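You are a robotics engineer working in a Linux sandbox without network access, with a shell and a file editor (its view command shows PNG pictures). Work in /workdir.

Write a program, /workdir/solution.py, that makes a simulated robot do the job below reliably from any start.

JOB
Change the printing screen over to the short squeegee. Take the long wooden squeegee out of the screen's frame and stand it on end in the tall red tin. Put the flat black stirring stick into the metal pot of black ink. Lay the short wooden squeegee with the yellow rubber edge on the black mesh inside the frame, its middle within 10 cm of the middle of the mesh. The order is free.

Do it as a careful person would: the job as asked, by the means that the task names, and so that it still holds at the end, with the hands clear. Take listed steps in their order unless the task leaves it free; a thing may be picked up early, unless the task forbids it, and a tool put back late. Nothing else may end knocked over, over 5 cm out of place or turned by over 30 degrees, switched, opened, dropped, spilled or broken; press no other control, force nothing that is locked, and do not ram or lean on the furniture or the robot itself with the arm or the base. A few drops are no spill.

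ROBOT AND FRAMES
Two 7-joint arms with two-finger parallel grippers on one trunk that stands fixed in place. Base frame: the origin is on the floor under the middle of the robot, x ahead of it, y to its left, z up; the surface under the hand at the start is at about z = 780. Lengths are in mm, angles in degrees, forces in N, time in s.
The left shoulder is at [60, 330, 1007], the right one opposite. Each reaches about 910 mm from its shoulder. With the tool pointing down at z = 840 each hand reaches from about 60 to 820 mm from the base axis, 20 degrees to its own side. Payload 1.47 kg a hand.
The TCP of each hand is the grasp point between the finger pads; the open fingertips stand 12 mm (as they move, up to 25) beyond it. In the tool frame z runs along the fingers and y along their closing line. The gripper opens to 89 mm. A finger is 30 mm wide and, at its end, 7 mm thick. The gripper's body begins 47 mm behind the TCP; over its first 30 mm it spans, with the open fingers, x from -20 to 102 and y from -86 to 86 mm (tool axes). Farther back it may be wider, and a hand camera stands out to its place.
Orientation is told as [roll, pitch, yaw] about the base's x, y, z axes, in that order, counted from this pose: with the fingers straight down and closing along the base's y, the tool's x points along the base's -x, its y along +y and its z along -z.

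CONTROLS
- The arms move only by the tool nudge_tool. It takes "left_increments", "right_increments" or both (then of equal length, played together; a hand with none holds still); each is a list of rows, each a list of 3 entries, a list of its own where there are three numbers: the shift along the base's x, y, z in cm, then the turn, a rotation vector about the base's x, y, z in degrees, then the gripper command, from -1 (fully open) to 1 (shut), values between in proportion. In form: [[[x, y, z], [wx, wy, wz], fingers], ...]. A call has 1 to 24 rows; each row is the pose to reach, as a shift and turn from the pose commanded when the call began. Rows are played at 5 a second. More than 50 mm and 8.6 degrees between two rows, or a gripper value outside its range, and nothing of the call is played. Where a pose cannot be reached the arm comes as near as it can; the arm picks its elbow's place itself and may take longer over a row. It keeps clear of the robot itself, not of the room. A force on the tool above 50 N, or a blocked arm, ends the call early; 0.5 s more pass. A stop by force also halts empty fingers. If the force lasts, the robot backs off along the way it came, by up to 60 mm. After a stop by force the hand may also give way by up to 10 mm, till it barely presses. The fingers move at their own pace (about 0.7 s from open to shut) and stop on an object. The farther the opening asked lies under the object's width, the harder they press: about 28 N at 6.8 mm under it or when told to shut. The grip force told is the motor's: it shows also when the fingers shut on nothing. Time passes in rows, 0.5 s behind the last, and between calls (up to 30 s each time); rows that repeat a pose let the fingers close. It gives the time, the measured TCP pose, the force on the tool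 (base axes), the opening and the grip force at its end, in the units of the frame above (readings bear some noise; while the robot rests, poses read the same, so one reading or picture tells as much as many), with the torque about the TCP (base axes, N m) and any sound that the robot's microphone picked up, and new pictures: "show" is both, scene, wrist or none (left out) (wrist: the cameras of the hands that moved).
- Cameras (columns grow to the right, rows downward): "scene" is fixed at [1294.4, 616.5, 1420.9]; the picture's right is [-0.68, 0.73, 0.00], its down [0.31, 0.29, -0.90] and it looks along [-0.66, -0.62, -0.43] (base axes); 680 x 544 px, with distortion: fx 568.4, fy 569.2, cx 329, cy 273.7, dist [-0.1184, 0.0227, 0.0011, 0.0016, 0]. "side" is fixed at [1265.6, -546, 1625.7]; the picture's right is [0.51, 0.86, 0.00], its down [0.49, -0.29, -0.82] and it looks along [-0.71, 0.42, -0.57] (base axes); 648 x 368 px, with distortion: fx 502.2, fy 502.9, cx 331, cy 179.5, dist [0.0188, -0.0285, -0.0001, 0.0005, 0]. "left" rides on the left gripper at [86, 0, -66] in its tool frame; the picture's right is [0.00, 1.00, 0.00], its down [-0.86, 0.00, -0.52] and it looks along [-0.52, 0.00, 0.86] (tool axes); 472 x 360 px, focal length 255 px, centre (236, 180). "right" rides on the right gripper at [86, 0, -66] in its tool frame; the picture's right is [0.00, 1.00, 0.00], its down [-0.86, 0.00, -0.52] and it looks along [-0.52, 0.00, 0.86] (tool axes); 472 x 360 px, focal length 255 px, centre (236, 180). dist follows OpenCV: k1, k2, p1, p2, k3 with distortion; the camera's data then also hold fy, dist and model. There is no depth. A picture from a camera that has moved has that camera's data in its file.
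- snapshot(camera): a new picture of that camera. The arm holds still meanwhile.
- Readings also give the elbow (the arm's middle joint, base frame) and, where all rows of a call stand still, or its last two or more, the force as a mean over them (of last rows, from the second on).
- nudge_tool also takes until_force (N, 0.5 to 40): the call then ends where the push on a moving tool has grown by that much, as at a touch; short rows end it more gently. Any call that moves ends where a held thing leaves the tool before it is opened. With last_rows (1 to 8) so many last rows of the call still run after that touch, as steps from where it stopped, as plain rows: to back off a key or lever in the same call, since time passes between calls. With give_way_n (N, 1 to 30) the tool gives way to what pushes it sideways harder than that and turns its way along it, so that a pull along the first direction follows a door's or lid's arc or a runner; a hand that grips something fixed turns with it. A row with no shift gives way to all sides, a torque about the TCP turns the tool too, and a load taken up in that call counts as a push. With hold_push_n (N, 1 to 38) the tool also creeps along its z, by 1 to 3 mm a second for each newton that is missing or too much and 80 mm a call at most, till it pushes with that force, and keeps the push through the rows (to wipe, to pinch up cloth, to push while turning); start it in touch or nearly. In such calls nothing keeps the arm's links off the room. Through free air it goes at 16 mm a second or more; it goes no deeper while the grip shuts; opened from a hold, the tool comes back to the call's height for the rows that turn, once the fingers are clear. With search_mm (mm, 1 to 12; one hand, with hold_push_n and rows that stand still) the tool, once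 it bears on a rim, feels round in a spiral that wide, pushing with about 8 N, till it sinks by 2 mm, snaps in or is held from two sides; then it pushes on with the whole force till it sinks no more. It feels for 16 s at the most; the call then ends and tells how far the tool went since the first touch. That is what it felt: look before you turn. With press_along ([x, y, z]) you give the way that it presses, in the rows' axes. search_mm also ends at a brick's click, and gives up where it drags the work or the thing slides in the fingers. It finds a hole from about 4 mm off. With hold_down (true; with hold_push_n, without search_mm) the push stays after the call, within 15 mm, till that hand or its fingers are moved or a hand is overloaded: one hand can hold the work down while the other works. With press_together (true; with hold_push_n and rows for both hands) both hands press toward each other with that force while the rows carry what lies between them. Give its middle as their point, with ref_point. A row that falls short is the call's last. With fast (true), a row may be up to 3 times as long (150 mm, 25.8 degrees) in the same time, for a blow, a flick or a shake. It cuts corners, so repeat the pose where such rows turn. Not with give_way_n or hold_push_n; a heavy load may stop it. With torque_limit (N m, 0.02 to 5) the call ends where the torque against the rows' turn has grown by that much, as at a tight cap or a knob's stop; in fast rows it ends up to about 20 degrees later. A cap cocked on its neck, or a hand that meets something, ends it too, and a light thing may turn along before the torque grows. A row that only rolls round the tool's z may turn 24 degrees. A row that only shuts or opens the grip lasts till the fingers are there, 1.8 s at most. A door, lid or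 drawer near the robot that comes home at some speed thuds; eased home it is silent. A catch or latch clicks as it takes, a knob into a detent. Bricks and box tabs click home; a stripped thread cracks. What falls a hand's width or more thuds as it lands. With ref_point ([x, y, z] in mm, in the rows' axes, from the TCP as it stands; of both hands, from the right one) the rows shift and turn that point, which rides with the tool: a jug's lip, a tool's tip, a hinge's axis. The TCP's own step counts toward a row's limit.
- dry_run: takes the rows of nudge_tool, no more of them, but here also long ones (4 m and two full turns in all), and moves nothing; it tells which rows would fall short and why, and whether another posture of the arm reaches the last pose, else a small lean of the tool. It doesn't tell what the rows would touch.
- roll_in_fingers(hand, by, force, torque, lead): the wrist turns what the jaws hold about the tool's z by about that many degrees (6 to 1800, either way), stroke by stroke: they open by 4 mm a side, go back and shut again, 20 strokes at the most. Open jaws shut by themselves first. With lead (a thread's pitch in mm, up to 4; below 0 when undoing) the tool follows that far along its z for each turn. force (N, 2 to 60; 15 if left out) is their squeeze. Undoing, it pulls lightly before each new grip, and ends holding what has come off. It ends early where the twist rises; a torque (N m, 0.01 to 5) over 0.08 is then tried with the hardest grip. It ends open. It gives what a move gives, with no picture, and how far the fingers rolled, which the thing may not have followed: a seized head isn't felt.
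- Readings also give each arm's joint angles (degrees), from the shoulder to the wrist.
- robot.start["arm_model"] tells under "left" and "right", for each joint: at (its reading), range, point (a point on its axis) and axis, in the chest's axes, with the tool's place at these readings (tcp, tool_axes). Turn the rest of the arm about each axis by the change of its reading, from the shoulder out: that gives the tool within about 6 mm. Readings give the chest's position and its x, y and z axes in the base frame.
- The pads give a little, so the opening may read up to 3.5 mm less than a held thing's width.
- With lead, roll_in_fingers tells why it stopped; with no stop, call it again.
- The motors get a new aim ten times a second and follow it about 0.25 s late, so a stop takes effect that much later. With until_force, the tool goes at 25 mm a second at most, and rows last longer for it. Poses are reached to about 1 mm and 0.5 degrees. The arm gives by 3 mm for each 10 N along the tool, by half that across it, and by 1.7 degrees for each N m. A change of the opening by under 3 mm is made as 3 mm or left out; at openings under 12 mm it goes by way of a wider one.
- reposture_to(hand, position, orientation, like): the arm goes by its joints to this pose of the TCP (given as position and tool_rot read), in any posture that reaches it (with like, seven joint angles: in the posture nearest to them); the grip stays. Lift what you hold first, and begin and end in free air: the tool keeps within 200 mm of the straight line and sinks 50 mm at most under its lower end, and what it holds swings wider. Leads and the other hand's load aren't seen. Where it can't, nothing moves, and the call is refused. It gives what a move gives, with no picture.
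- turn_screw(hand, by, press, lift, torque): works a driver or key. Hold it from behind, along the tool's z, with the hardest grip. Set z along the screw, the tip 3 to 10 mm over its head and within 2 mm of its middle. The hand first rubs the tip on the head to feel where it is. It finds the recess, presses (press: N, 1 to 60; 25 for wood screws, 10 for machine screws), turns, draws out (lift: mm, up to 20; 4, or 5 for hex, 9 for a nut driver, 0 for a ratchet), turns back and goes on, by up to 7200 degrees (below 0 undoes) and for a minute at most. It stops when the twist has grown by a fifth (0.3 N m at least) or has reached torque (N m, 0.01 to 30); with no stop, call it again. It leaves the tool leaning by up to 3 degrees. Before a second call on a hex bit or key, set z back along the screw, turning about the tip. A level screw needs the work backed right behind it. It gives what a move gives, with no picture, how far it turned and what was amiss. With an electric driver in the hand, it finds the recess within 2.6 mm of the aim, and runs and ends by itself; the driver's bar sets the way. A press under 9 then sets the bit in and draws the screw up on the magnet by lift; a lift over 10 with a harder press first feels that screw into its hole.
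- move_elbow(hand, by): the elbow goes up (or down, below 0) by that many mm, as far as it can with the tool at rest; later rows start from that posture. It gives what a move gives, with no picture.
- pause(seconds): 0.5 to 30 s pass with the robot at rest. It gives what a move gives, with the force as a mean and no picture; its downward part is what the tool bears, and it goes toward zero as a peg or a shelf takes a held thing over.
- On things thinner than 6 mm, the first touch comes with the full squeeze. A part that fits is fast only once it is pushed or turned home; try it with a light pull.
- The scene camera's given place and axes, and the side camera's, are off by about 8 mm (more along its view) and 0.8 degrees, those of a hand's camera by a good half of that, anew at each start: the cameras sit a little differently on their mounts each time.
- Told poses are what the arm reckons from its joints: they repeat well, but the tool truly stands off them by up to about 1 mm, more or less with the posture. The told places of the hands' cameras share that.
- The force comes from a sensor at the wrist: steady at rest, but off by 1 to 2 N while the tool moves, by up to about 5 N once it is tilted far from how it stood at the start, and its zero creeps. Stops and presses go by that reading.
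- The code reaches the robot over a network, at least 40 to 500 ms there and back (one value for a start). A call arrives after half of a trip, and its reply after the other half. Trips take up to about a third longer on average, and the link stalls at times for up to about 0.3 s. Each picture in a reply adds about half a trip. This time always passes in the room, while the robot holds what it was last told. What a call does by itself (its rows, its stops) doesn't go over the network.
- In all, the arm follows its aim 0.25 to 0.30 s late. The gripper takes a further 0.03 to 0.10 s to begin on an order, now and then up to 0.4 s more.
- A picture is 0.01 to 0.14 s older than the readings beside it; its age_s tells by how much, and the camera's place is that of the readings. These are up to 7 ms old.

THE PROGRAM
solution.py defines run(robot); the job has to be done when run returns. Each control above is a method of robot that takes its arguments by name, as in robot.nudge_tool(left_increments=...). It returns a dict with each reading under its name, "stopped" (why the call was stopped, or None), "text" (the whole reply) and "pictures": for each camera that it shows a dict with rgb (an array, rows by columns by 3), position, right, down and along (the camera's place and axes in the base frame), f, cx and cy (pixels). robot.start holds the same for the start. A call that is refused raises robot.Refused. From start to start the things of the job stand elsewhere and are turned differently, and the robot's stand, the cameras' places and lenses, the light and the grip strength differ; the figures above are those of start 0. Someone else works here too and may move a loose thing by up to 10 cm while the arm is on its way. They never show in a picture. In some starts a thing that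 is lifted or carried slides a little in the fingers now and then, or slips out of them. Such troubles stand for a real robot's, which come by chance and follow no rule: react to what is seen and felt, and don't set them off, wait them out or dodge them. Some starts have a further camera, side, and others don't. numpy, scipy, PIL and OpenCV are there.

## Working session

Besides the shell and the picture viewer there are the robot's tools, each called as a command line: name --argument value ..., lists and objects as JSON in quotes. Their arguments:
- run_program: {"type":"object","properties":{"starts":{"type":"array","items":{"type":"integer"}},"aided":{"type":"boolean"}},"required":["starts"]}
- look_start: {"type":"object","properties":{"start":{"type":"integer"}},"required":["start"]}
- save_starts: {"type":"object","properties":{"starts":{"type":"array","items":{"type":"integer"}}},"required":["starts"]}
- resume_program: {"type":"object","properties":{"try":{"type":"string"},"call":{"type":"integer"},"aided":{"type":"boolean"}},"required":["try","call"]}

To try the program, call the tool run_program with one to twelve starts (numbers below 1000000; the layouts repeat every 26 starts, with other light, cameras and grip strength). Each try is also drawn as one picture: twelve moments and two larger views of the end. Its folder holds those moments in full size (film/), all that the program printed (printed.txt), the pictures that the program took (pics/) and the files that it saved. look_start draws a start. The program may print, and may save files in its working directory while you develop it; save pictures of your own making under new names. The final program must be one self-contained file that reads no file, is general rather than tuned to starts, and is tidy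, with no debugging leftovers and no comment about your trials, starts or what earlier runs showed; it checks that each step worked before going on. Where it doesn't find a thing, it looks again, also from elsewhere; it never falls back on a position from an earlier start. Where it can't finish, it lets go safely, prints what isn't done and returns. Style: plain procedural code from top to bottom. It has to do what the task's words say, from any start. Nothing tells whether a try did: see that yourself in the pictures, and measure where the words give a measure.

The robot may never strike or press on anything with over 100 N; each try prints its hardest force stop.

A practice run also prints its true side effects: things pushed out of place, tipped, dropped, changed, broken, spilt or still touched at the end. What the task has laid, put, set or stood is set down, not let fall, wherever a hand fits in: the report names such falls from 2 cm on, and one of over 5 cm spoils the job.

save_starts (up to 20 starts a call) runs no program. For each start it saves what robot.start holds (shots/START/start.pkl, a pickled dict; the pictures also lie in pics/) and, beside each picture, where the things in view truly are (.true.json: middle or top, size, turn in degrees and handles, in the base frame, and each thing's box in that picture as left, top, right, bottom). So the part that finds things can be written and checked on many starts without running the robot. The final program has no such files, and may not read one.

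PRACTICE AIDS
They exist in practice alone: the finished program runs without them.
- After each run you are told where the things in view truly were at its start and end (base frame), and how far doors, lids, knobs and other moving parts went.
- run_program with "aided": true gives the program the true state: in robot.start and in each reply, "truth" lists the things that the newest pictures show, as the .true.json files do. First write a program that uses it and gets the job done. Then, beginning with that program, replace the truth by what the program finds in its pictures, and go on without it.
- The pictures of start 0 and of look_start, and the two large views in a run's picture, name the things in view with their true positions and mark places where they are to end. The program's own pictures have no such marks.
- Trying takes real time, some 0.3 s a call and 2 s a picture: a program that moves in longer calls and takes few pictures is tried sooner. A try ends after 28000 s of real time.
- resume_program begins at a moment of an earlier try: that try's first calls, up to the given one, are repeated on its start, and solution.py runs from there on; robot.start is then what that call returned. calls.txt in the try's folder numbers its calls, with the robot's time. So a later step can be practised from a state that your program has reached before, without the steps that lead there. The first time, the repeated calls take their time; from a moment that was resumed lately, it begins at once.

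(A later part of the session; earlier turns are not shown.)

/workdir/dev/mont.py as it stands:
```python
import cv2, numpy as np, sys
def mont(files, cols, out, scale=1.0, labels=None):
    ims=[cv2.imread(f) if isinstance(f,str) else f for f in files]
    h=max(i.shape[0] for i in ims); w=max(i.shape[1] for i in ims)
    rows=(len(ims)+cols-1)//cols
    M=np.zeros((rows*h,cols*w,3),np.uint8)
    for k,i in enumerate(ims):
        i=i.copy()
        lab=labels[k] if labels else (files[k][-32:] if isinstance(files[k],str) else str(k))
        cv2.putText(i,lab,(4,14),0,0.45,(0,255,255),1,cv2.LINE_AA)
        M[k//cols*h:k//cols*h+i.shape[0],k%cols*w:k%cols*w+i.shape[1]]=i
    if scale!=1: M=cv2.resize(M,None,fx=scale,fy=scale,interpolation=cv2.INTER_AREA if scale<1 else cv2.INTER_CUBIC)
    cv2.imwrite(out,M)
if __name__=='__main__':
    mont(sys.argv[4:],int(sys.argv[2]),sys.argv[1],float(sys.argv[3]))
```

View /workdir/dev/m1.png

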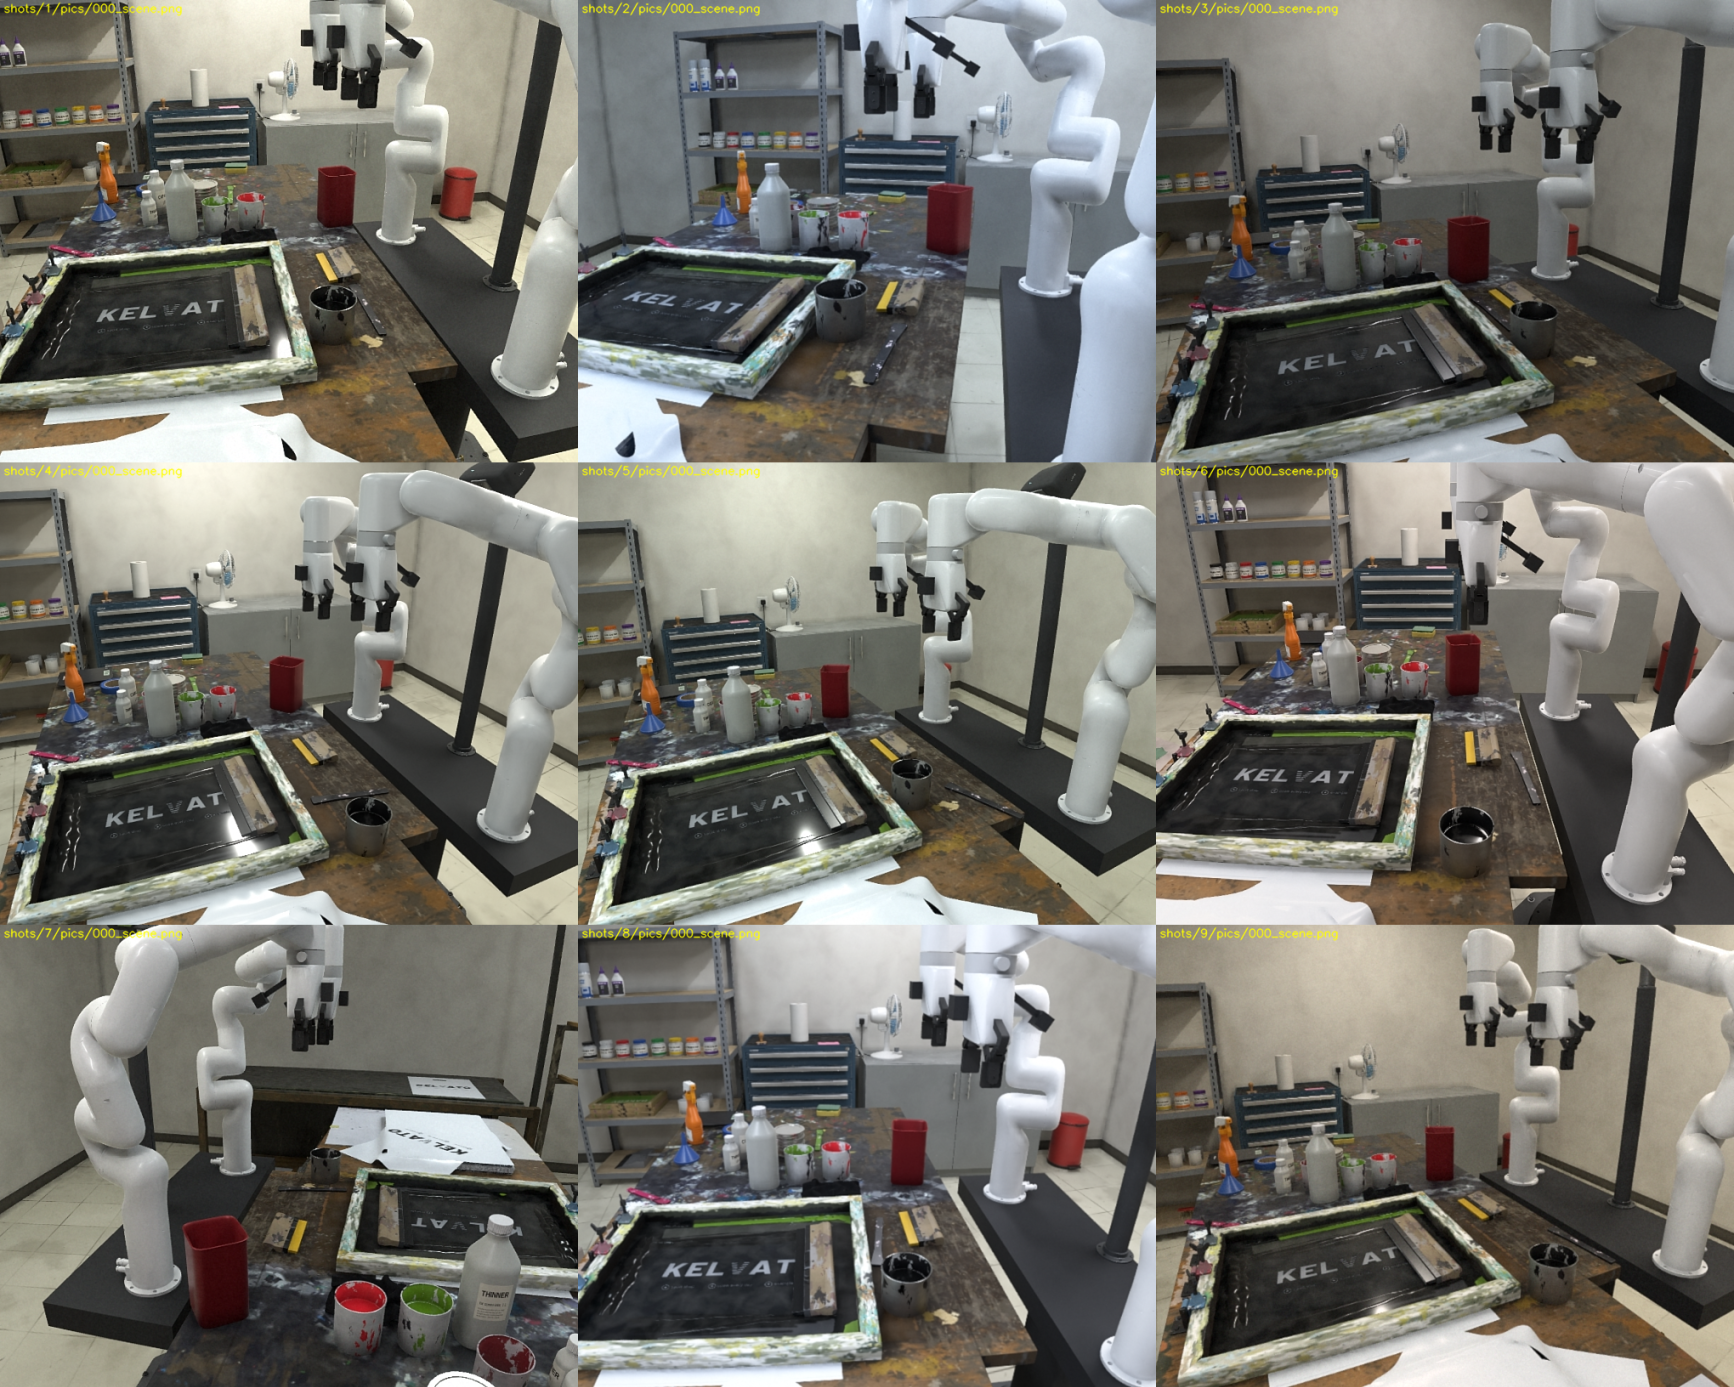

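View /workdir/dev/m2.png

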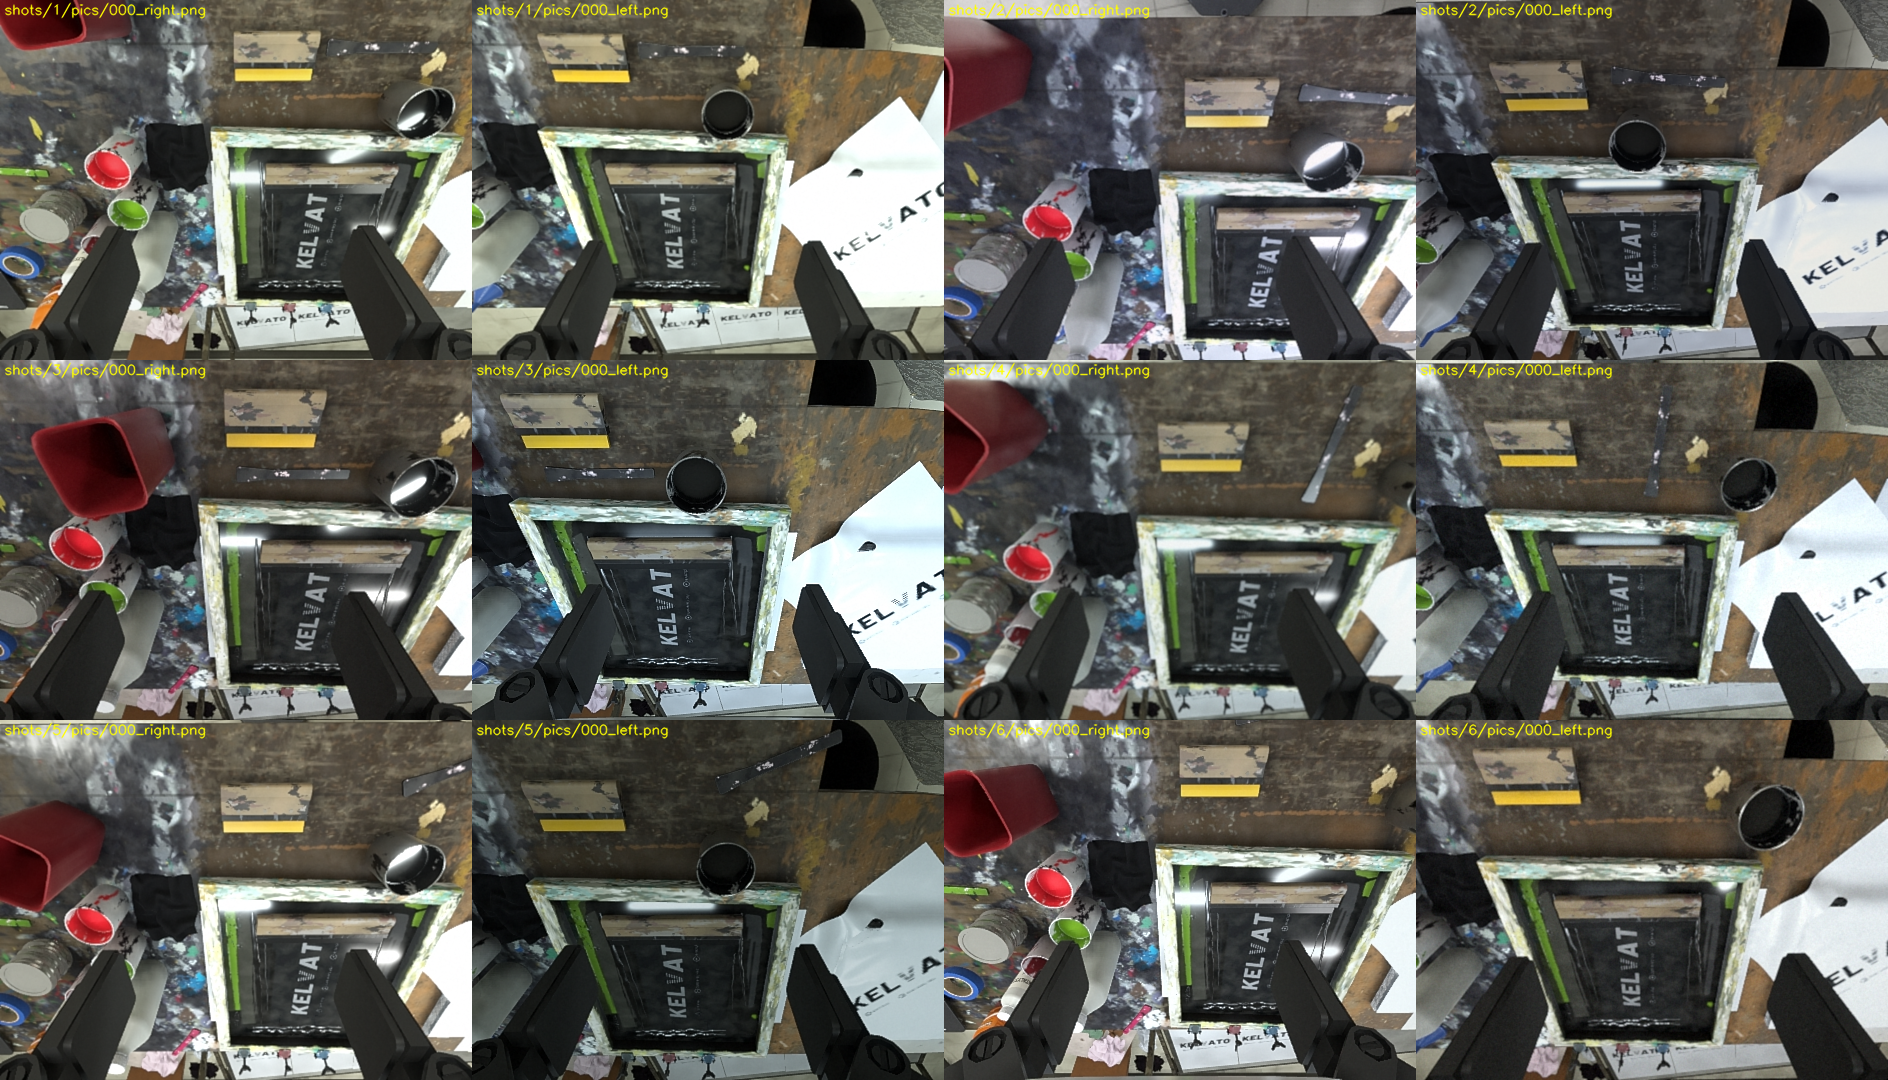

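```bash
cd /workdir; cat > dev/base.py <<'E'
import numpy as np, cv2, pickle
from scipy.spatial.transform import Rotation as Rot
R0=np.diag([-1.,1.,-1.])
S={}
def note(r):
    for k,v in r.items():
        if k.startswith(('left_','right_')): S[k]=v
    return r
def pose(h):
    return np.array(S[h+'_position'],float), Rot.from_euler('xyz',S[h+'_tool_rot'],degrees=True).as_matrix()@R0
def frame(z,x):
    z=np.array(z,float); z/=np.linalg.norm(z); x=np.array(x,float); x-=z*(x@z); x/=np.linalg.norm(x)
    return np.c_[x,np.cross(z,x),z]
def rpy(R): return Rot.from_matrix(R@R0).as_euler('xyz',degrees=True)
G={'left':-1.,'right':-1.}
def move(robot,h,p,R=None,g=None,step=40,turn=7,**kw):
    if g is not None: G[h]=g
    while True:
        p0,Rc=pose(h)
        Rt=Rc if R is None else R
        d=np.array(p,float)-p0; w=Rot.from_matrix(Rt@Rc.T).as_rotvec(degrees=True)
        n=max(1,int(np.ceil(max(np.linalg.norm(d)/step,np.linalg.norm(w)/turn))))
        rows=[[list(d*k/n/10),list(w*k/n),G[h]] for k in range(1,min(n,24)+1)]
        r=note(robot.nudge_tool(**{h+'_increments':rows},**kw))
        if n<=24 or r['stopped']: return r
def campose(target,dirn,dist,camside):
    # tool pose so that camera looks along dirn at target from dist; camside = rough image-up direction
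    a=np.array(dirn,float); a/=np.linalg.norm(a)
    up=np.array(camside,float); up-=a*(up@a); up/=np.linalg.norm(up)
    c,s=0.8567,0.5158
    z=c*a+s*up; x=-s*a+c*up
    R=frame(z,x)
    return np.array(target)-a*dist-R@np.array([86,0,-66.]),R
def truth(r):
    return {t['name']:t for t in r['truth']}
E
cat > dev/ex1.py <<'E'
def run(robot):
    note(robot.start)
    T=truth(robot.start)
    print(robot.start['truth'])
    shots=[]
    def snap(h):
        r=robot.snapshot(camera=h); note(r)
        shots.append((h,pose(h),r['pictures'][h])); print(len(shots),list(r.keys()) if len(shots)==1 else '', r['text'] if len(shots)==1 else '')
    def look(h,t,d,dist,up):
        p,R=campose(t,d,dist,up)
        r=move(robot,h,p,R); print(np.round(p),np.round(rpy(R)),r['stopped'],r[h+'_position'],r[h+'_tool_rot'],r[h+'_joint angles']); snap(h)
    c=np.array(T['short squeegee']['centre'])
    move(robot,'left',[335,330,1164])
    look('right',c,[0,0,-1],300,[-1,0,0])
    look('right',c,[0,0,-1],170,[-1,0,0])
    look('right',c+[0,-40,0],[0,1,-1.4],190,[0,-1,0])
    look('right',c+[0,-75,0],[0,1,-0.7],190,[0,-1,0])
    move(robot,'right',pose('right')[0]+[0,0,150])
    c=np.array(T['long squeegee']['centre'])
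    look('right',c+[0,-100,0],[0,1,-1.4],220,[0,-1,0])
    look('right',c+[0,-60,0],[0.6,0,-1],200,[-1,0,0])
    move(robot,'right',pose('right')[0]+[-100,-100,200])
    c=np.array(T['red tool tin']['centre'])
    look('right',c+[0,0,85],[0,0,-1],220,[-1,0,0])
    c=np.array(T['black ink pot']['centre'])
    look('left',c+[0,0,42],[0,0,-1],180,[-1,0,0])
    look('left',c+[0,0,42],[0.6,0,-1],200,[-1,0,0])
    c=np.array(T['black ink stirrer']['centre'])
    look('left',c,[0,0,-1],230,[-1,0,0])
    look('left',c,[0.6,0,-1],200,[-1,0,0])
    print(robot.dry_run(left_increments=[[[70,0,0],[0,0,0],-1]]))
    pickle.dump(shots,open('ex1.pkl','wb'))
E
cat dev/base.py dev/ex1.py > solution.py
```

```text
(no output)
```

run_program --starts '[4]' --aided true

```text
start 4: the program ran to its end; ended at 36 s after 26 calls; force stops 0; side effects: none; picture: runs/003_start4/film.png
truly, at the start (base frame, mm): long squeegee middle [634.0, 48.0, 796.0], turned -90.0 degrees; red tool tin middle [335.0, -418.0, 865.0], turned -140.0 degrees; black ink stirrer middle [380.0, 135.0, 783.0], turned -9.0 degrees; black ink pot middle [430.0, 289.0, 823.0], turned -105.0 degrees; short squeegee middle [374.0, -95.0, 790.0], turned -90.0 degrees; screen mesh top [810.0, 48.0, 786.0], turned -90.0 degrees
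truly, at the end (base frame, mm): long squeegee middle [634.0, 48.0, 796.0], turned -90.0 degrees; red tool tin middle [322.0, -380.0, 865.0], turned -152.0 degrees; black ink stirrer middle [380.0, 135.0, 783.0], turned -9.0 degrees; black ink pot middle [430.0, 289.0, 823.0], turned -105.0 degrees; short squeegee middle [374.0, -95.0, 790.0], turned -90.0 degrees; screen mesh top [810.0, 48.0, 786.0], turned -90.0 degrees; red ink pot middle [565.0, -415.0, 828.0], turned -10.0 degrees; black rag middle [584.0, -300.0, 789.0], its own corners [[515.0, -353.0, 780.0], [650.0, -358.0, 780.0], [656.0, -234.0, 780.0], [502.0, -236.0, 784.0]], 74% lying open; green ink pot middle [675.0, -400.0, 828.0], turned -50.0 degrees; lid middle [777.0, -366.0, 1008.0], turned 4.0 degrees; tin lid middle [714.0, -602.0, 862.0], turned -121.0 degrees; tin lid middle [716.0, -599.0, 851.0], turned -168.0 degrees; tin lid middle [713.0, -599.0, 840.0], turned 145.0 degrees; carrier bag on the print bed middle [792.0, 57.0, 780.0], its own corners [[591.0, 336.0, 780.0], [593.0, -224.0, 780.0], [993.0, -222.0, 780.0], [991.0, 338.0, 780.0]], 100% lying open; large thinner bottle middle [777.0, -366.0, 896.0], turned 4.0 degrees
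truly, parts that move: printing screen turns from 0 (shut) to 100 (open) degrees: -0 at the start, -0 to -0 on the way, -0 at the end
t pose from here)', 'truth': [{'name': 'long squeegee', 'centre': [634.0, 48.0, 796.0], 'size': [295.0, 24.0, 82.0], 'yaw': -90.0, 'tilt': 84, 'foot_top_z': [780.0, 813.0]}, {'name': 'red tool tin', 'centre': [322.0, -380.0, 865.0], 'size': [102.0, 102.0, 170.0], 'yaw': -152.0, 'tilt': 0, 'foot_top_z': [780.0, 950.0]}, {'name': 'black ink stirrer', 'centre': [380.0, 135.0, 783.0], 'size': [200.0, 29.0, 7.0], 'yaw': -9.0, 'tilt': 0, 'foot_top_z': [780.0, 787.0]}, {'name': 'black ink pot', 'centre': [430.0, 289.0, 823.0], 'size': [95.0, 93.0, 85.0], 'yaw': -105.0, 'tilt': 0, 'foot_top_z': [780.0, 865.0]}, {'name': 'short squeegee', 'centre': [374.0, -95.0, 790.0], 'size': [150.0, 24.0, 82.0], 'yaw': -90.0, 'tilt': 84, 'foot_top_z': [774.0, 806.0]}, {'name': 'screen mesh', 'top': [810.0, 48.0, 786.0], 'size': [400.0, 480.0], 'yaw': -90.0}, {'name': 'red ink pot', 'centre': [565.0, -415.0, 828.0], 'size': [87.0, 85.0, 95.0], 'yaw': -10.0, 'tilt': 0, 'foot_top_z': [780.0, 875.0]}, {'name': 'black rag', 'centre': [584.0, -300.0, 789.0], 'corners': [[656.0, -234.0, 780.0], [502.0, -236.0, 784.0], [503.0, -355.0, 781.0], [650.0, -358.0, 780.0]], 'top_z': 807.0, 'own_corners': [[515.0, -353.0, 780.0], [650.0, -358.0, 780.0], [656.0, -234.0, 780.0], [502.0, -236.0, 784.0]], 'lies_open': 0.74}, {'name': 'green ink pot', 'centre': [675.0, -400.0, 828.0], 'size': [87.0, 85.0, 95.0], 'yaw': -50.0, 'tilt': 0, 'foot_top_z': [780.0, 875.0]}, {'name': 'lid', 'centre': [777.0, -366.0, 1008.0], 'size': [38.0, 38.0, 16.0], 'yaw': 4.0, 'tilt': 0, 'foot_top_z': [1000.0, 1016.0]}, {'name': 'tin lid', 'centre': [714.0, -602.0, 862.0], 'size': [100.0, 100.0, 11.0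], 'yaw': -121.0, 'tilt': 0, 'foot_top_z': [857.0, 868.0]}, {'name': 'tin lid', 'centre': [716.0, -599.0, 851.0], 'size': [100.0, 100.0, 11.0], 'yaw': -168.0, 'tilt': 0, 'foot_top_z': [846.0, 857.0]}, {'name': 'tin lid', 'centre': [713.0, -599.0, 840.0], 'size': [100.0, 100.0, 11.0], 'yaw': 145.0, 'tilt': 0, 'foot_top_z': [835.0, 846.0]}, {'name': 'carrier bag on the print bed', 'centre': [792.0, 57.0, 780.0], 'corners': [[993.0, -222.0, 780.0], [991.0, 338.0, 780.0], [591.0, 336.0, 780.0], [593.0, -224.0, 780.0]], 'top_z': 780.0, 'own_corners': [[591.0, 336.0, 780.0], [593.0, -224.0, 780.0], [993.0, -222.0, 780.0], [991.0, 338.0, 780.0]], 'lies_open': 1.0}, {'name': 'large thinner bottle', 'centre': [777.0, -366.0, 896.0], 'size': [86.0, 86.0, 233.0], 'yaw': 4.0, 'tilt': 0, 'foot_top_z': [780.0, 1013.0]}], 'pictures': {}}
```

```bash
cd /workdir; ls runs/003_start4 runs/003_start4/pics; cut -c1-700 runs/003_start4/printed.txt; cat runs/003_start4/calls.txt | cut -c1-200 | head -30; python3 dev/mont.py dev/m1.png 3 1.35 $(ls runs/003_start4/pics/*.png | grep -v 000_ | head -6);  python3 dev/mont.py dev/m2.png 3 1.35 $(ls runs/003_start4/pics/*.png | grep -v 000_ | tail -5)
```

```text
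runs/003_start4:
calls.txt
ex1.pkl
film
film.png
pics
printed.txt
solution.py

runs/003_start4/pics:
000_left.json
000_left.png
000_right.json
000_right.png
000_scene.json
000_scene.png
000_side.json
000_side.png
003_right.json
003_right.png
006_right.json
006_right.png
008_right.json
008_right.png
011_right.json
011_right.png
014_right.json
014_right.png
017_right.json
017_right.png
021_right.json
021_right.png
023_left.json
023_left.png
026_left.json
026_left.png
028_left.json
028_left.png
030_left.json
030_left.png
[{'name': 'long squeegee', 'centre': [634.0, 48.0, 796.0], 'size': [295.0, 24.0, 82.0], 'yaw': -90.0, 'tilt': 84, 'foot_top_z': [780.0, 813.0]}, {'name': 'red tool tin', 'centre': [335.0, -418.0, 865.0], 'size': [102.0, 102.0, 170.0], 'yaw': -140.0, 'tilt': 0, 'foot_top_z': [780.0, 950.0]}, {'name': 'black ink stirrer', 'centre': [380.0, 135.0, 783.0], 'size': [200.0, 29.0, 7.0], 'yaw': -9.0, 'tilt': 0, 'foot_top_z': [780.0, 787.0]}, {'name': 'black ink pot', 'centre': [430.0, 289.0, 823.0], 'size': [95.0, 93.0, 85.0], 'yaw': -105.0, 'tilt': 0, 'foot_top_z': [780.0, 865.0]}, {'name': 'short squeegee', 'centre': [374.0, -95.0, 790.0], 'size': [150.0, 24.0, 82.0], 'yaw': -90.0, 'tilt': 84, 'fo
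[414. -95. 989.] [ 0. 31.  0.] None [413.1, -95.3, 987.9] [-0.2, 30.9, -0.1] [50.3, 15.0, -28.0, 96.3, 17.9, 99.7, -160.2]
1 ['stopped', 'text', 'taken', 'truth', 'pictures'] taken
[414. -95. 859.] [ 0. 31.  0.] None [413.7, -94.6, 859.8] [0.1, 31.3, 0.1] [50.8, 23.5, -27.7, 107.1, 22.2, 82.9, -166.7]
2  
[ 374. -155.  886.] [ 0. -4. 90.] stopped in row 14 (right hand): the arm was blocked (forearm on something outside); the commanded pose is now the measured one [383.5, -150.0, 891.1] [1.7, -1.4, 78.9] [-55.9, 90.4, 112.0, 136.4, -72.3, 103.8, -175.9]
3  
[ 374. -220.  874.] [  0. -24.  90.] stopped in row 1 (right hand): the arm was blocked (forearm on something outside); the commanded pose is now the measured one [386.6, -153.0, 897.4] [0.4, -1.6, 78.7] [-55.7, 91.5, 113.5, 136.5, -73.2, 105.4, -175.7]
4  
[634. -89. 916.] [ 0. -4. 90.] stopped in row 3 (right hand): the arm was blocked (forearm on something outside); the commanded pose is now the measured one [412.7, -147.9, 1050.3] [0.2, -2.2, 79.8] [-39.3, 85.1, 132.5, 113.4, -64.8, 123.6, -175.6]
5  
[617. -12. 901.] [0. 0. 0.] stopped in row 12 (right hand): the arm was blocked (forearm on something outside); the commanded pose is now the measured one [587.7, -31.4, 932.5] [0.1, -0.8, 12.1] [-17.1, 80.3, 105.4, 80.3, -83.2, 106.2, -126.6]
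6  
[ 375. -418. 1069.] [ 0. 31.  0.] None [373.8, -418.5, 1069.3] [0.0, 31.2, -0.3] [-64.7, 84.1, 129.8, 93.9, -42.2, 150.0, -115.6]
7  
[470. 289. 944.] [ 0. 31.  0.] None [469.6, 290.0, 944.5] [0.1, 30.8, 0.0] [123.3, -56.6, -90.4, 96.9, -36.9, 109.7, -138.4]
8  
[413. 289. 970.] [0. 0. 0.] None [412.6, 287.7, 969.9] [0.2, 0.3, 0.0] [88.9, -60.4, -59.8, 133.8, -48.6, 88.8, -129.8]
9  
[420. 135. 912.] [ 0. 31.  0.] None [419.4, 134.8, 911.4] [-0.1, 31.2, -0.1] [137.4, -54.6, -94.1, 105.3, -30.1, 95.3, -123.9]
10  
[363. 135. 888.] [0. 0. 0.] None [363.3, 135.9, 888.7] [-0.2, -0.3, 0.2] [109.3, -48.4, -69.8, 142.6, -49.4, 68.0, -108.3]
11  
{'stopped': None, 'text': 'left hand would fall short: row 1 (row 1: joint 1 at its end (1 is at the shoulder); short by 328.0 mm and 0.0 degrees; no clear posture reaches the last pose from here)', 'left hand would fall short': 'row 1 (row 1: joint 1 at its end (1 is at the shoulder); short by 328.0 mm and 0.0 degrees; no clear posture reaches the last pose from here)', 'truth': [{'name': 'long squeegee', 'centre': [634.0, 48.0, 796.0], 'size': [295.0, 24.0, 82.0], 'yaw': -90.0, 'tilt': 84, 'foot_top_z': [780.0, 813.0]}, {'name': 'red tool tin', 'centre': [322.0, -380.0, 865.0], 'size': [102.0, 102.0, 170.0], 'yaw': -152.0, 'tilt': 0, 'foot_top_z': [780.0, 950.0]}, {'name': 'black ink stirr
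1 2.0 s nudge_tool
2 4.1 s nudge_tool
3 4.4 s snapshot
4 6.1 s nudge_tool
5 6.3 s snapshot
6 9.9 s nudge_tool
7 10.2 s snapshot
8 11.3 s nudge_tool
9 11.6 s snapshot
10 13.3 s nudge_tool
11 15.3 s nudge_tool
12 15.5 s snapshot
13 18.6 s nudge_tool
14 18.9 s snapshot
15 21.2 s nudge_tool
16 23.7 s nudge_tool
17 23.9 s snapshot
18 27.8 s nudge_tool
19 28.2 s snapshot
20 30.8 s nudge_tool
21 31.1 s snapshot
22 32.9 s nudge_tool
23 33.2 s snapshot
24 35.0 s nudge_tool
25 35.3 s snapshot
26 35.6 s dry_run
```

View /workdir/dev/m1.png

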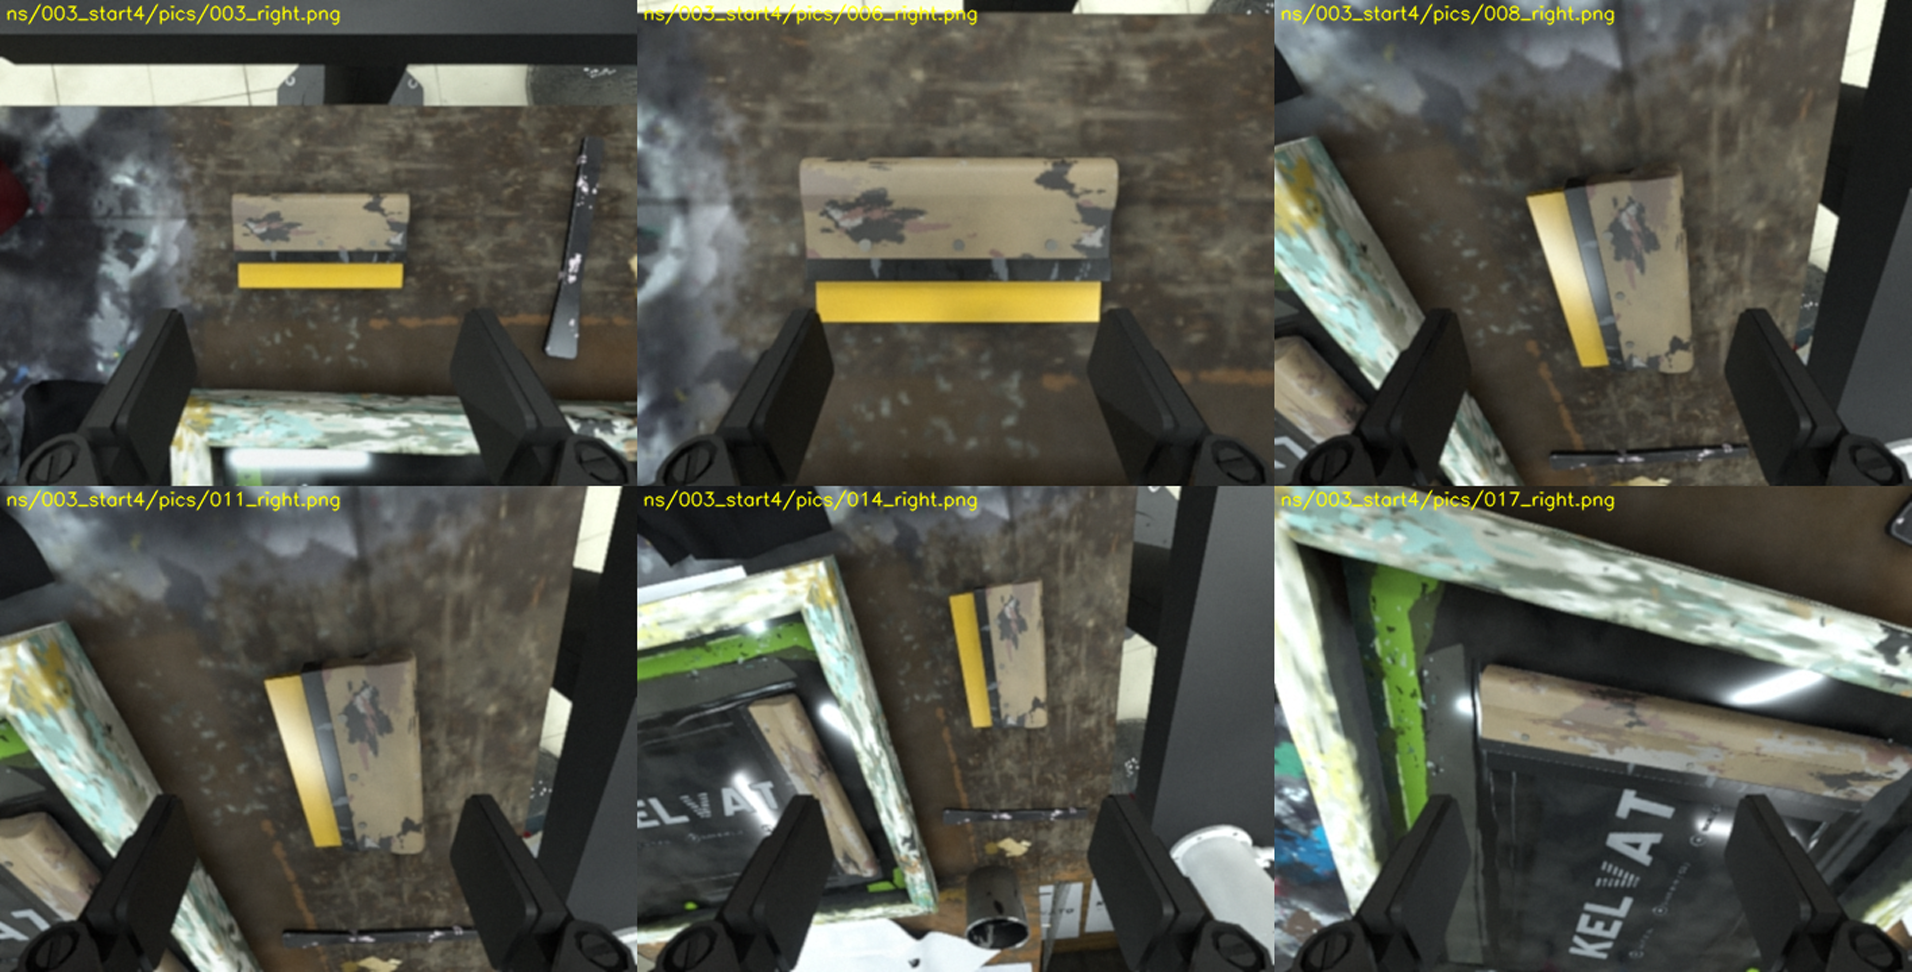

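View /workdir/dev/m2.png

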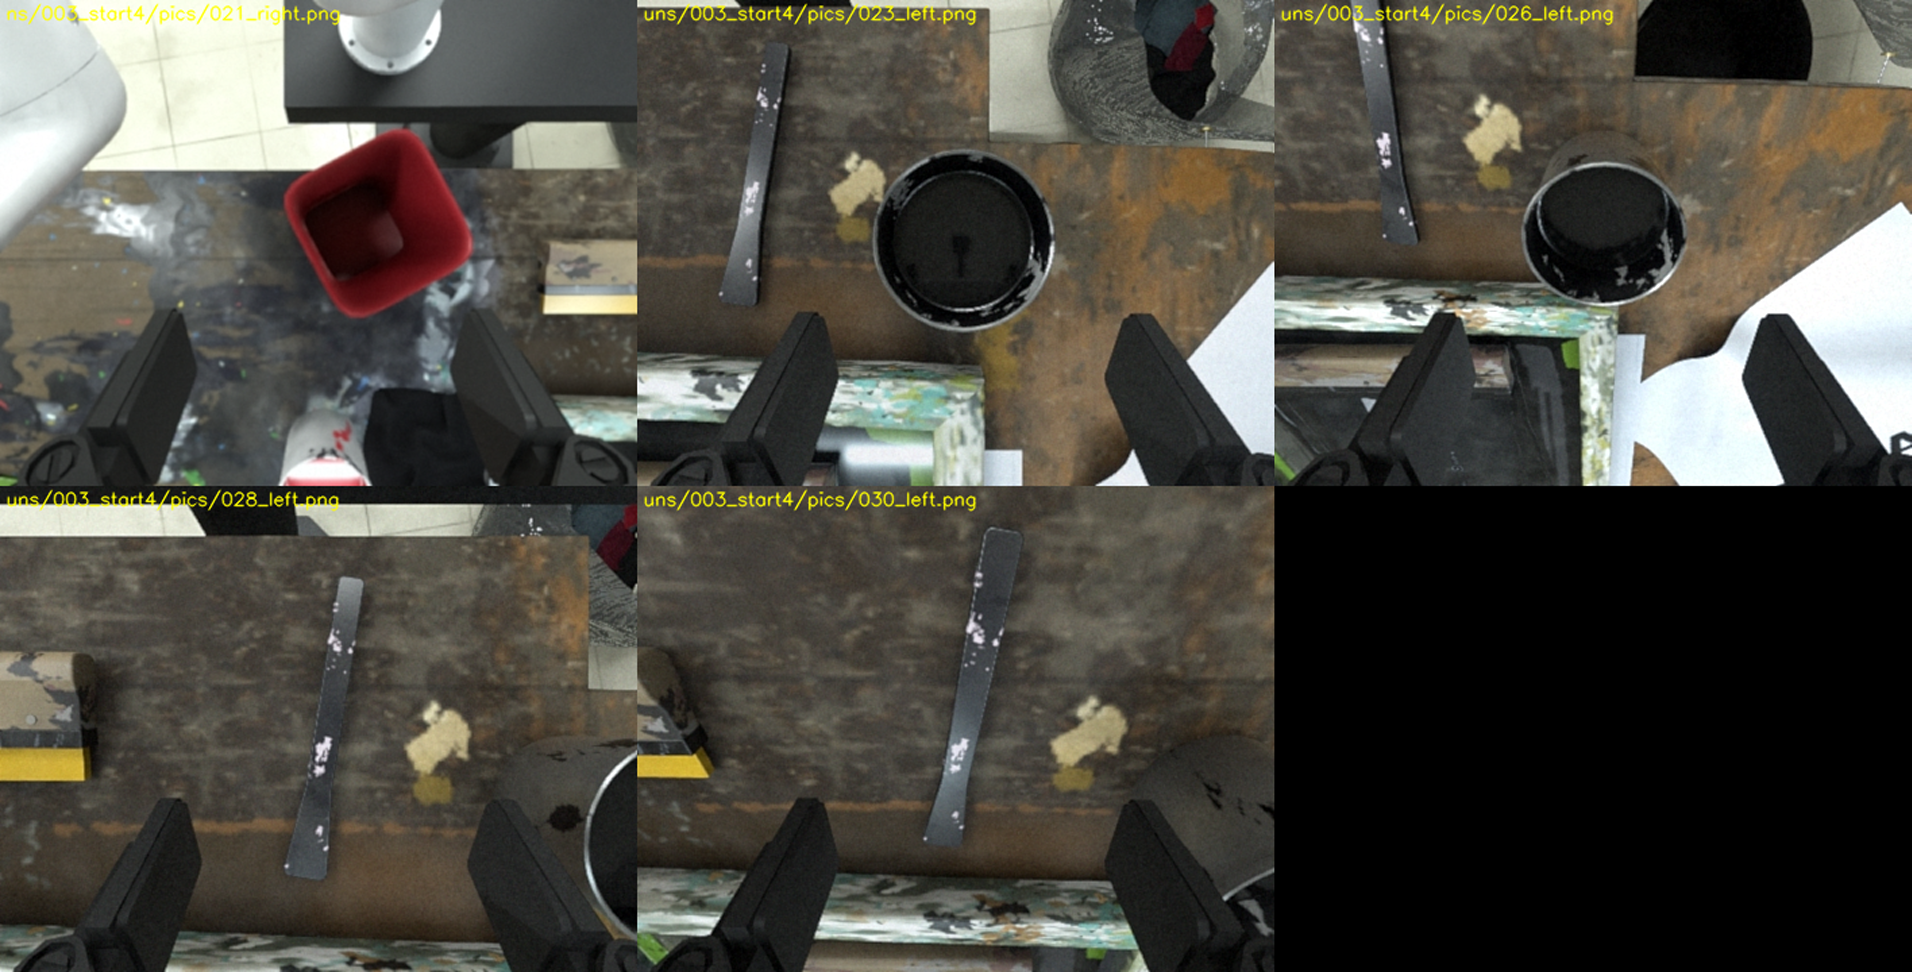

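```bash
cd /workdir; python3 -c "
import pickle,numpy as np
for i in range(0,40,3):
    s=pickle.load(open(f'shots/{i}/start.pkl','rb'))
    print(i,[(c,p['f'],p['cx'],p['cy'],p['rgb'].shape,p.get('dist')) for c,p in s['pictures'].items() if c in('left','right')], s['pictures']['scene']['position'],s['pictures']['side']['position'])
"
cat > dev/kin.py <<'E'
import numpy as np, pickle
from scipy.spatial.transform import Rotation as Rot
R0=np.diag([-1.,1.,-1.])
def arm_from(start,h):
    m=start['arm_model'][h]; C=np.array(start['chest axes'],float).T; c=np.array(start['chest position'],float)
    return dict(at=np.array(m['at']),lo=np.array(m['range'])[:,0],hi=np.array(m['range'])[:,1],pt=np.array(m['point'])@C.T+c,
      ax=(lambda a:a/np.linalg.norm(a,axis=1,keepdims=True))(np.array(m['axis'])@C.T),tcp=C@m['tcp']+c,R=Rot.from_matrix(C@np.array(m['tool_axes']).T).as_matrix())
def fk(A,q):
    q=np.atleast_2d(q); n=len(q)
    R=np.tile(np.eye(3),(n,1,1)); t=np.zeros((n,3)); P=np.zeros((n,8,3)); W=np.zeros((n,7,3))
    for j in range(7):
        P[:,j]=R@A['pt'][j]+t; W[:,j]=R@A['ax'][j]
        R=R@Rot.from_rotvec(np.radians(q[:,j]-A['at'][j])[:,None]*A['ax'][j]).as_matrix()
        t=P[:,j]-R@A['pt'][j]
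    P[:,7]=R@A['tcp']+t
    return P,R@A['R'],W
if __name__=='__main__':
    s=pickle.load(open('shots/4/start.pkl','rb'))
    for h,q in [('right',[50.3, 15.0, -28.0, 96.3, 17.9, 99.7, -160.2]),('right',[-55.9, 90.4, 112.0, 136.4, -72.3, 103.8, -175.9]),('right',[-64.7, 84.1, 129.8, 93.9, -42.2, 150.0, -115.6]),('left',[123.3, -56.6, -90.4, 96.9, -36.9, 109.7, -138.4]),('left',[0]*7),('right',[0]*7)]:
        P,R,W=fk(arm_from(s,h),q); print(h,P[0,7].round(1),Rot.from_matrix(R[0]@R0).as_euler('xyz',degrees=True).round(1),P[0,3].round())
        if q[0]==0: print(P[0].round(1),W[0].round(3))
E
python3 dev/kin.py
```

```text
0 [('right', 254.6, 236.0, 180.0, (360, 472, 3), None), ('left', 254.6, 236.0, 180.0, (360, 472, 3), None)] [1294.4  616.5 1420.9] [1265.6 -546.  1625.7]
3 [('right', 254.6, 236.0, 180.0, (360, 472, 3), None), ('left', 254.6, 236.0, 180.0, (360, 472, 3), None)] [ 859.5  842.9 1244.6] [ 750.7 -594.8 1827.1]
6 [('right', 254.6, 236.0, 180.0, (360, 472, 3), None), ('left', 254.6, 236.0, 180.0, (360, 472, 3), None)] [ 401.2  901.6 1387.2] [ 922.6  503.  1767.1]
9 [('right', 254.6, 236.0, 180.0, (360, 472, 3), None), ('left', 254.6, 236.0, 180.0, (360, 472, 3), None)] [ 954.5  857.6 1280.5] [1287.6 -352.1 1665.3]
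12 [('right', 254.6, 236.0, 180.0, (360, 472, 3), None), ('left', 254.6, 236.0, 180.0, (360, 472, 3), None)] [1168.6 -860.  1395.7] [1282.8  355.9 1534.5]
15 [('right', 254.6, 236.0, 180.0, (360, 472, 3), None), ('left', 254.6, 236.0, 180.0, (360, 472, 3), None)] [1083.7  750.3 1366.3] [1068.6  339.1 1843. ]
18 [('right', 254.6, 236.0, 180.0, (360, 472, 3), None), ('left', 254.6, 236.0, 180.0, (360, 472, 3), None)] [ 340.4  919.7 1213.6] [ 835.3  582.2 1776.9]
21 [('right', 254.6, 236.0, 180.0, (360, 472, 3), None), ('left', 254.6, 236.0, 180.0, (360, 472, 3), None)] [  522.6 -1147.3  1177.2] [ 902.8  672.3 1571.8]
24 [('right', 254.6, 236.0, 180.0, (360, 472, 3), None), ('left', 254.6, 236.0, 180.0, (360, 472, 3), None)] [ 997.5  755.5 1444.8] [1049.1  330.1 1867.1]
27 [('right', 254.6, 236.0, 180.0, (360, 472, 3), None), ('left', 254.6, 236.0, 180.0, (360, 472, 3), None)] [1122.4 -869.5 1386. ] [ 970.5  426.5 1803.4]
30 [('right', 254.6, 236.0, 180.0, (360, 472, 3), None), ('left', 254.6, 236.0, 180.0, (360, 472, 3), None)] [1401.8  479.7 1402.3] [ 761.9 1022.5 1910.3]
33 [('right', 254.6, 236.0, 180.0, (360, 472, 3), None), ('left', 254.6, 236.0, 180.0, (360, 472, 3), None)] [  399.2 -1090.4  1420.9] [1039.7  665.3 2063.1]
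36 [('right', 254.6, 236.0, 180.0, (360, 472, 3), None), ('left', 254.6, 236.0, 180.0, (360, 472, 3), None)] [1139.4  745.4 1206.8] [1249.7 -324.  1771.4]
39 [('right', 254.6, 236.0, 180.0, (360, 472, 3), None), ('left', 254.6, 236.0, 180.0, (360, 472, 3), None)] [ 674.9  904.1 1368.8] [1236.9  451.6 1641. ]
right [413.3 -95.7 987.9] [-0.2 30.9 -0.2] [ 156. -253. 1278.]
right [ 383.7 -150.4  890.8] [ 1.7 -1.4 78.9] [ 265. -545. 1025.]
right [ 374.  -418.1 1069.1] [ 0.  31.3 -0.2] [ 219. -573. 1071.]
left [469.8 289.9 944.6] [ 0.  30.8 -0. ] [ 238.  506. 1168.]
left [ -40.8  330.1 1889.3] [-180.    0.   -0.] [ 113.  330. 1300.]
[[  60.2  330.1 1007. ]
 [  60.2  330.1 1007. ]
 [  60.2  330.1 1300. ]
 [ 112.7  330.1 1300. ]
 [  35.1  330.1 1642.5]
 [  35.1  330.1 1642.5]
 [ -40.9  330.1 1739.5]
 [ -40.8  330.1 1889.3]] [[ 0.  0. -1.]
 [ 0.  1.  0.]
 [-0.  0. -1.]
 [ 0.  1.  0.]
 [-0.  0. -1.]
 [ 0.  1. -0.]
 [-0.  0. -1.]]
right [ -41.1 -329.8 1889.3] [180.  -0.  -0.] [ 112. -330. 1300.]
[[  60.  -329.9 1007. ]
 [  60.  -329.9 1007. ]
 [  60.  -329.9 1300. ]
 [ 112.5 -330.  1300. ]
 [  35.  -329.9 1642.5]
 [  35.  -329.9 1642.5]
 [ -41.1 -329.9 1739.5]
 [ -41.1 -329.8 1889.3]] [[ 0.  0.  1.]
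 [ 0.  1.  0.]
 [-0.  0.  1.]
 [ 0.  1. -0.]
 [-0.  0.  1.]
 [ 0.  1. -0.]
 [-0.  0.  1.]]
```

View /workdir/runs/003_start4/film.png

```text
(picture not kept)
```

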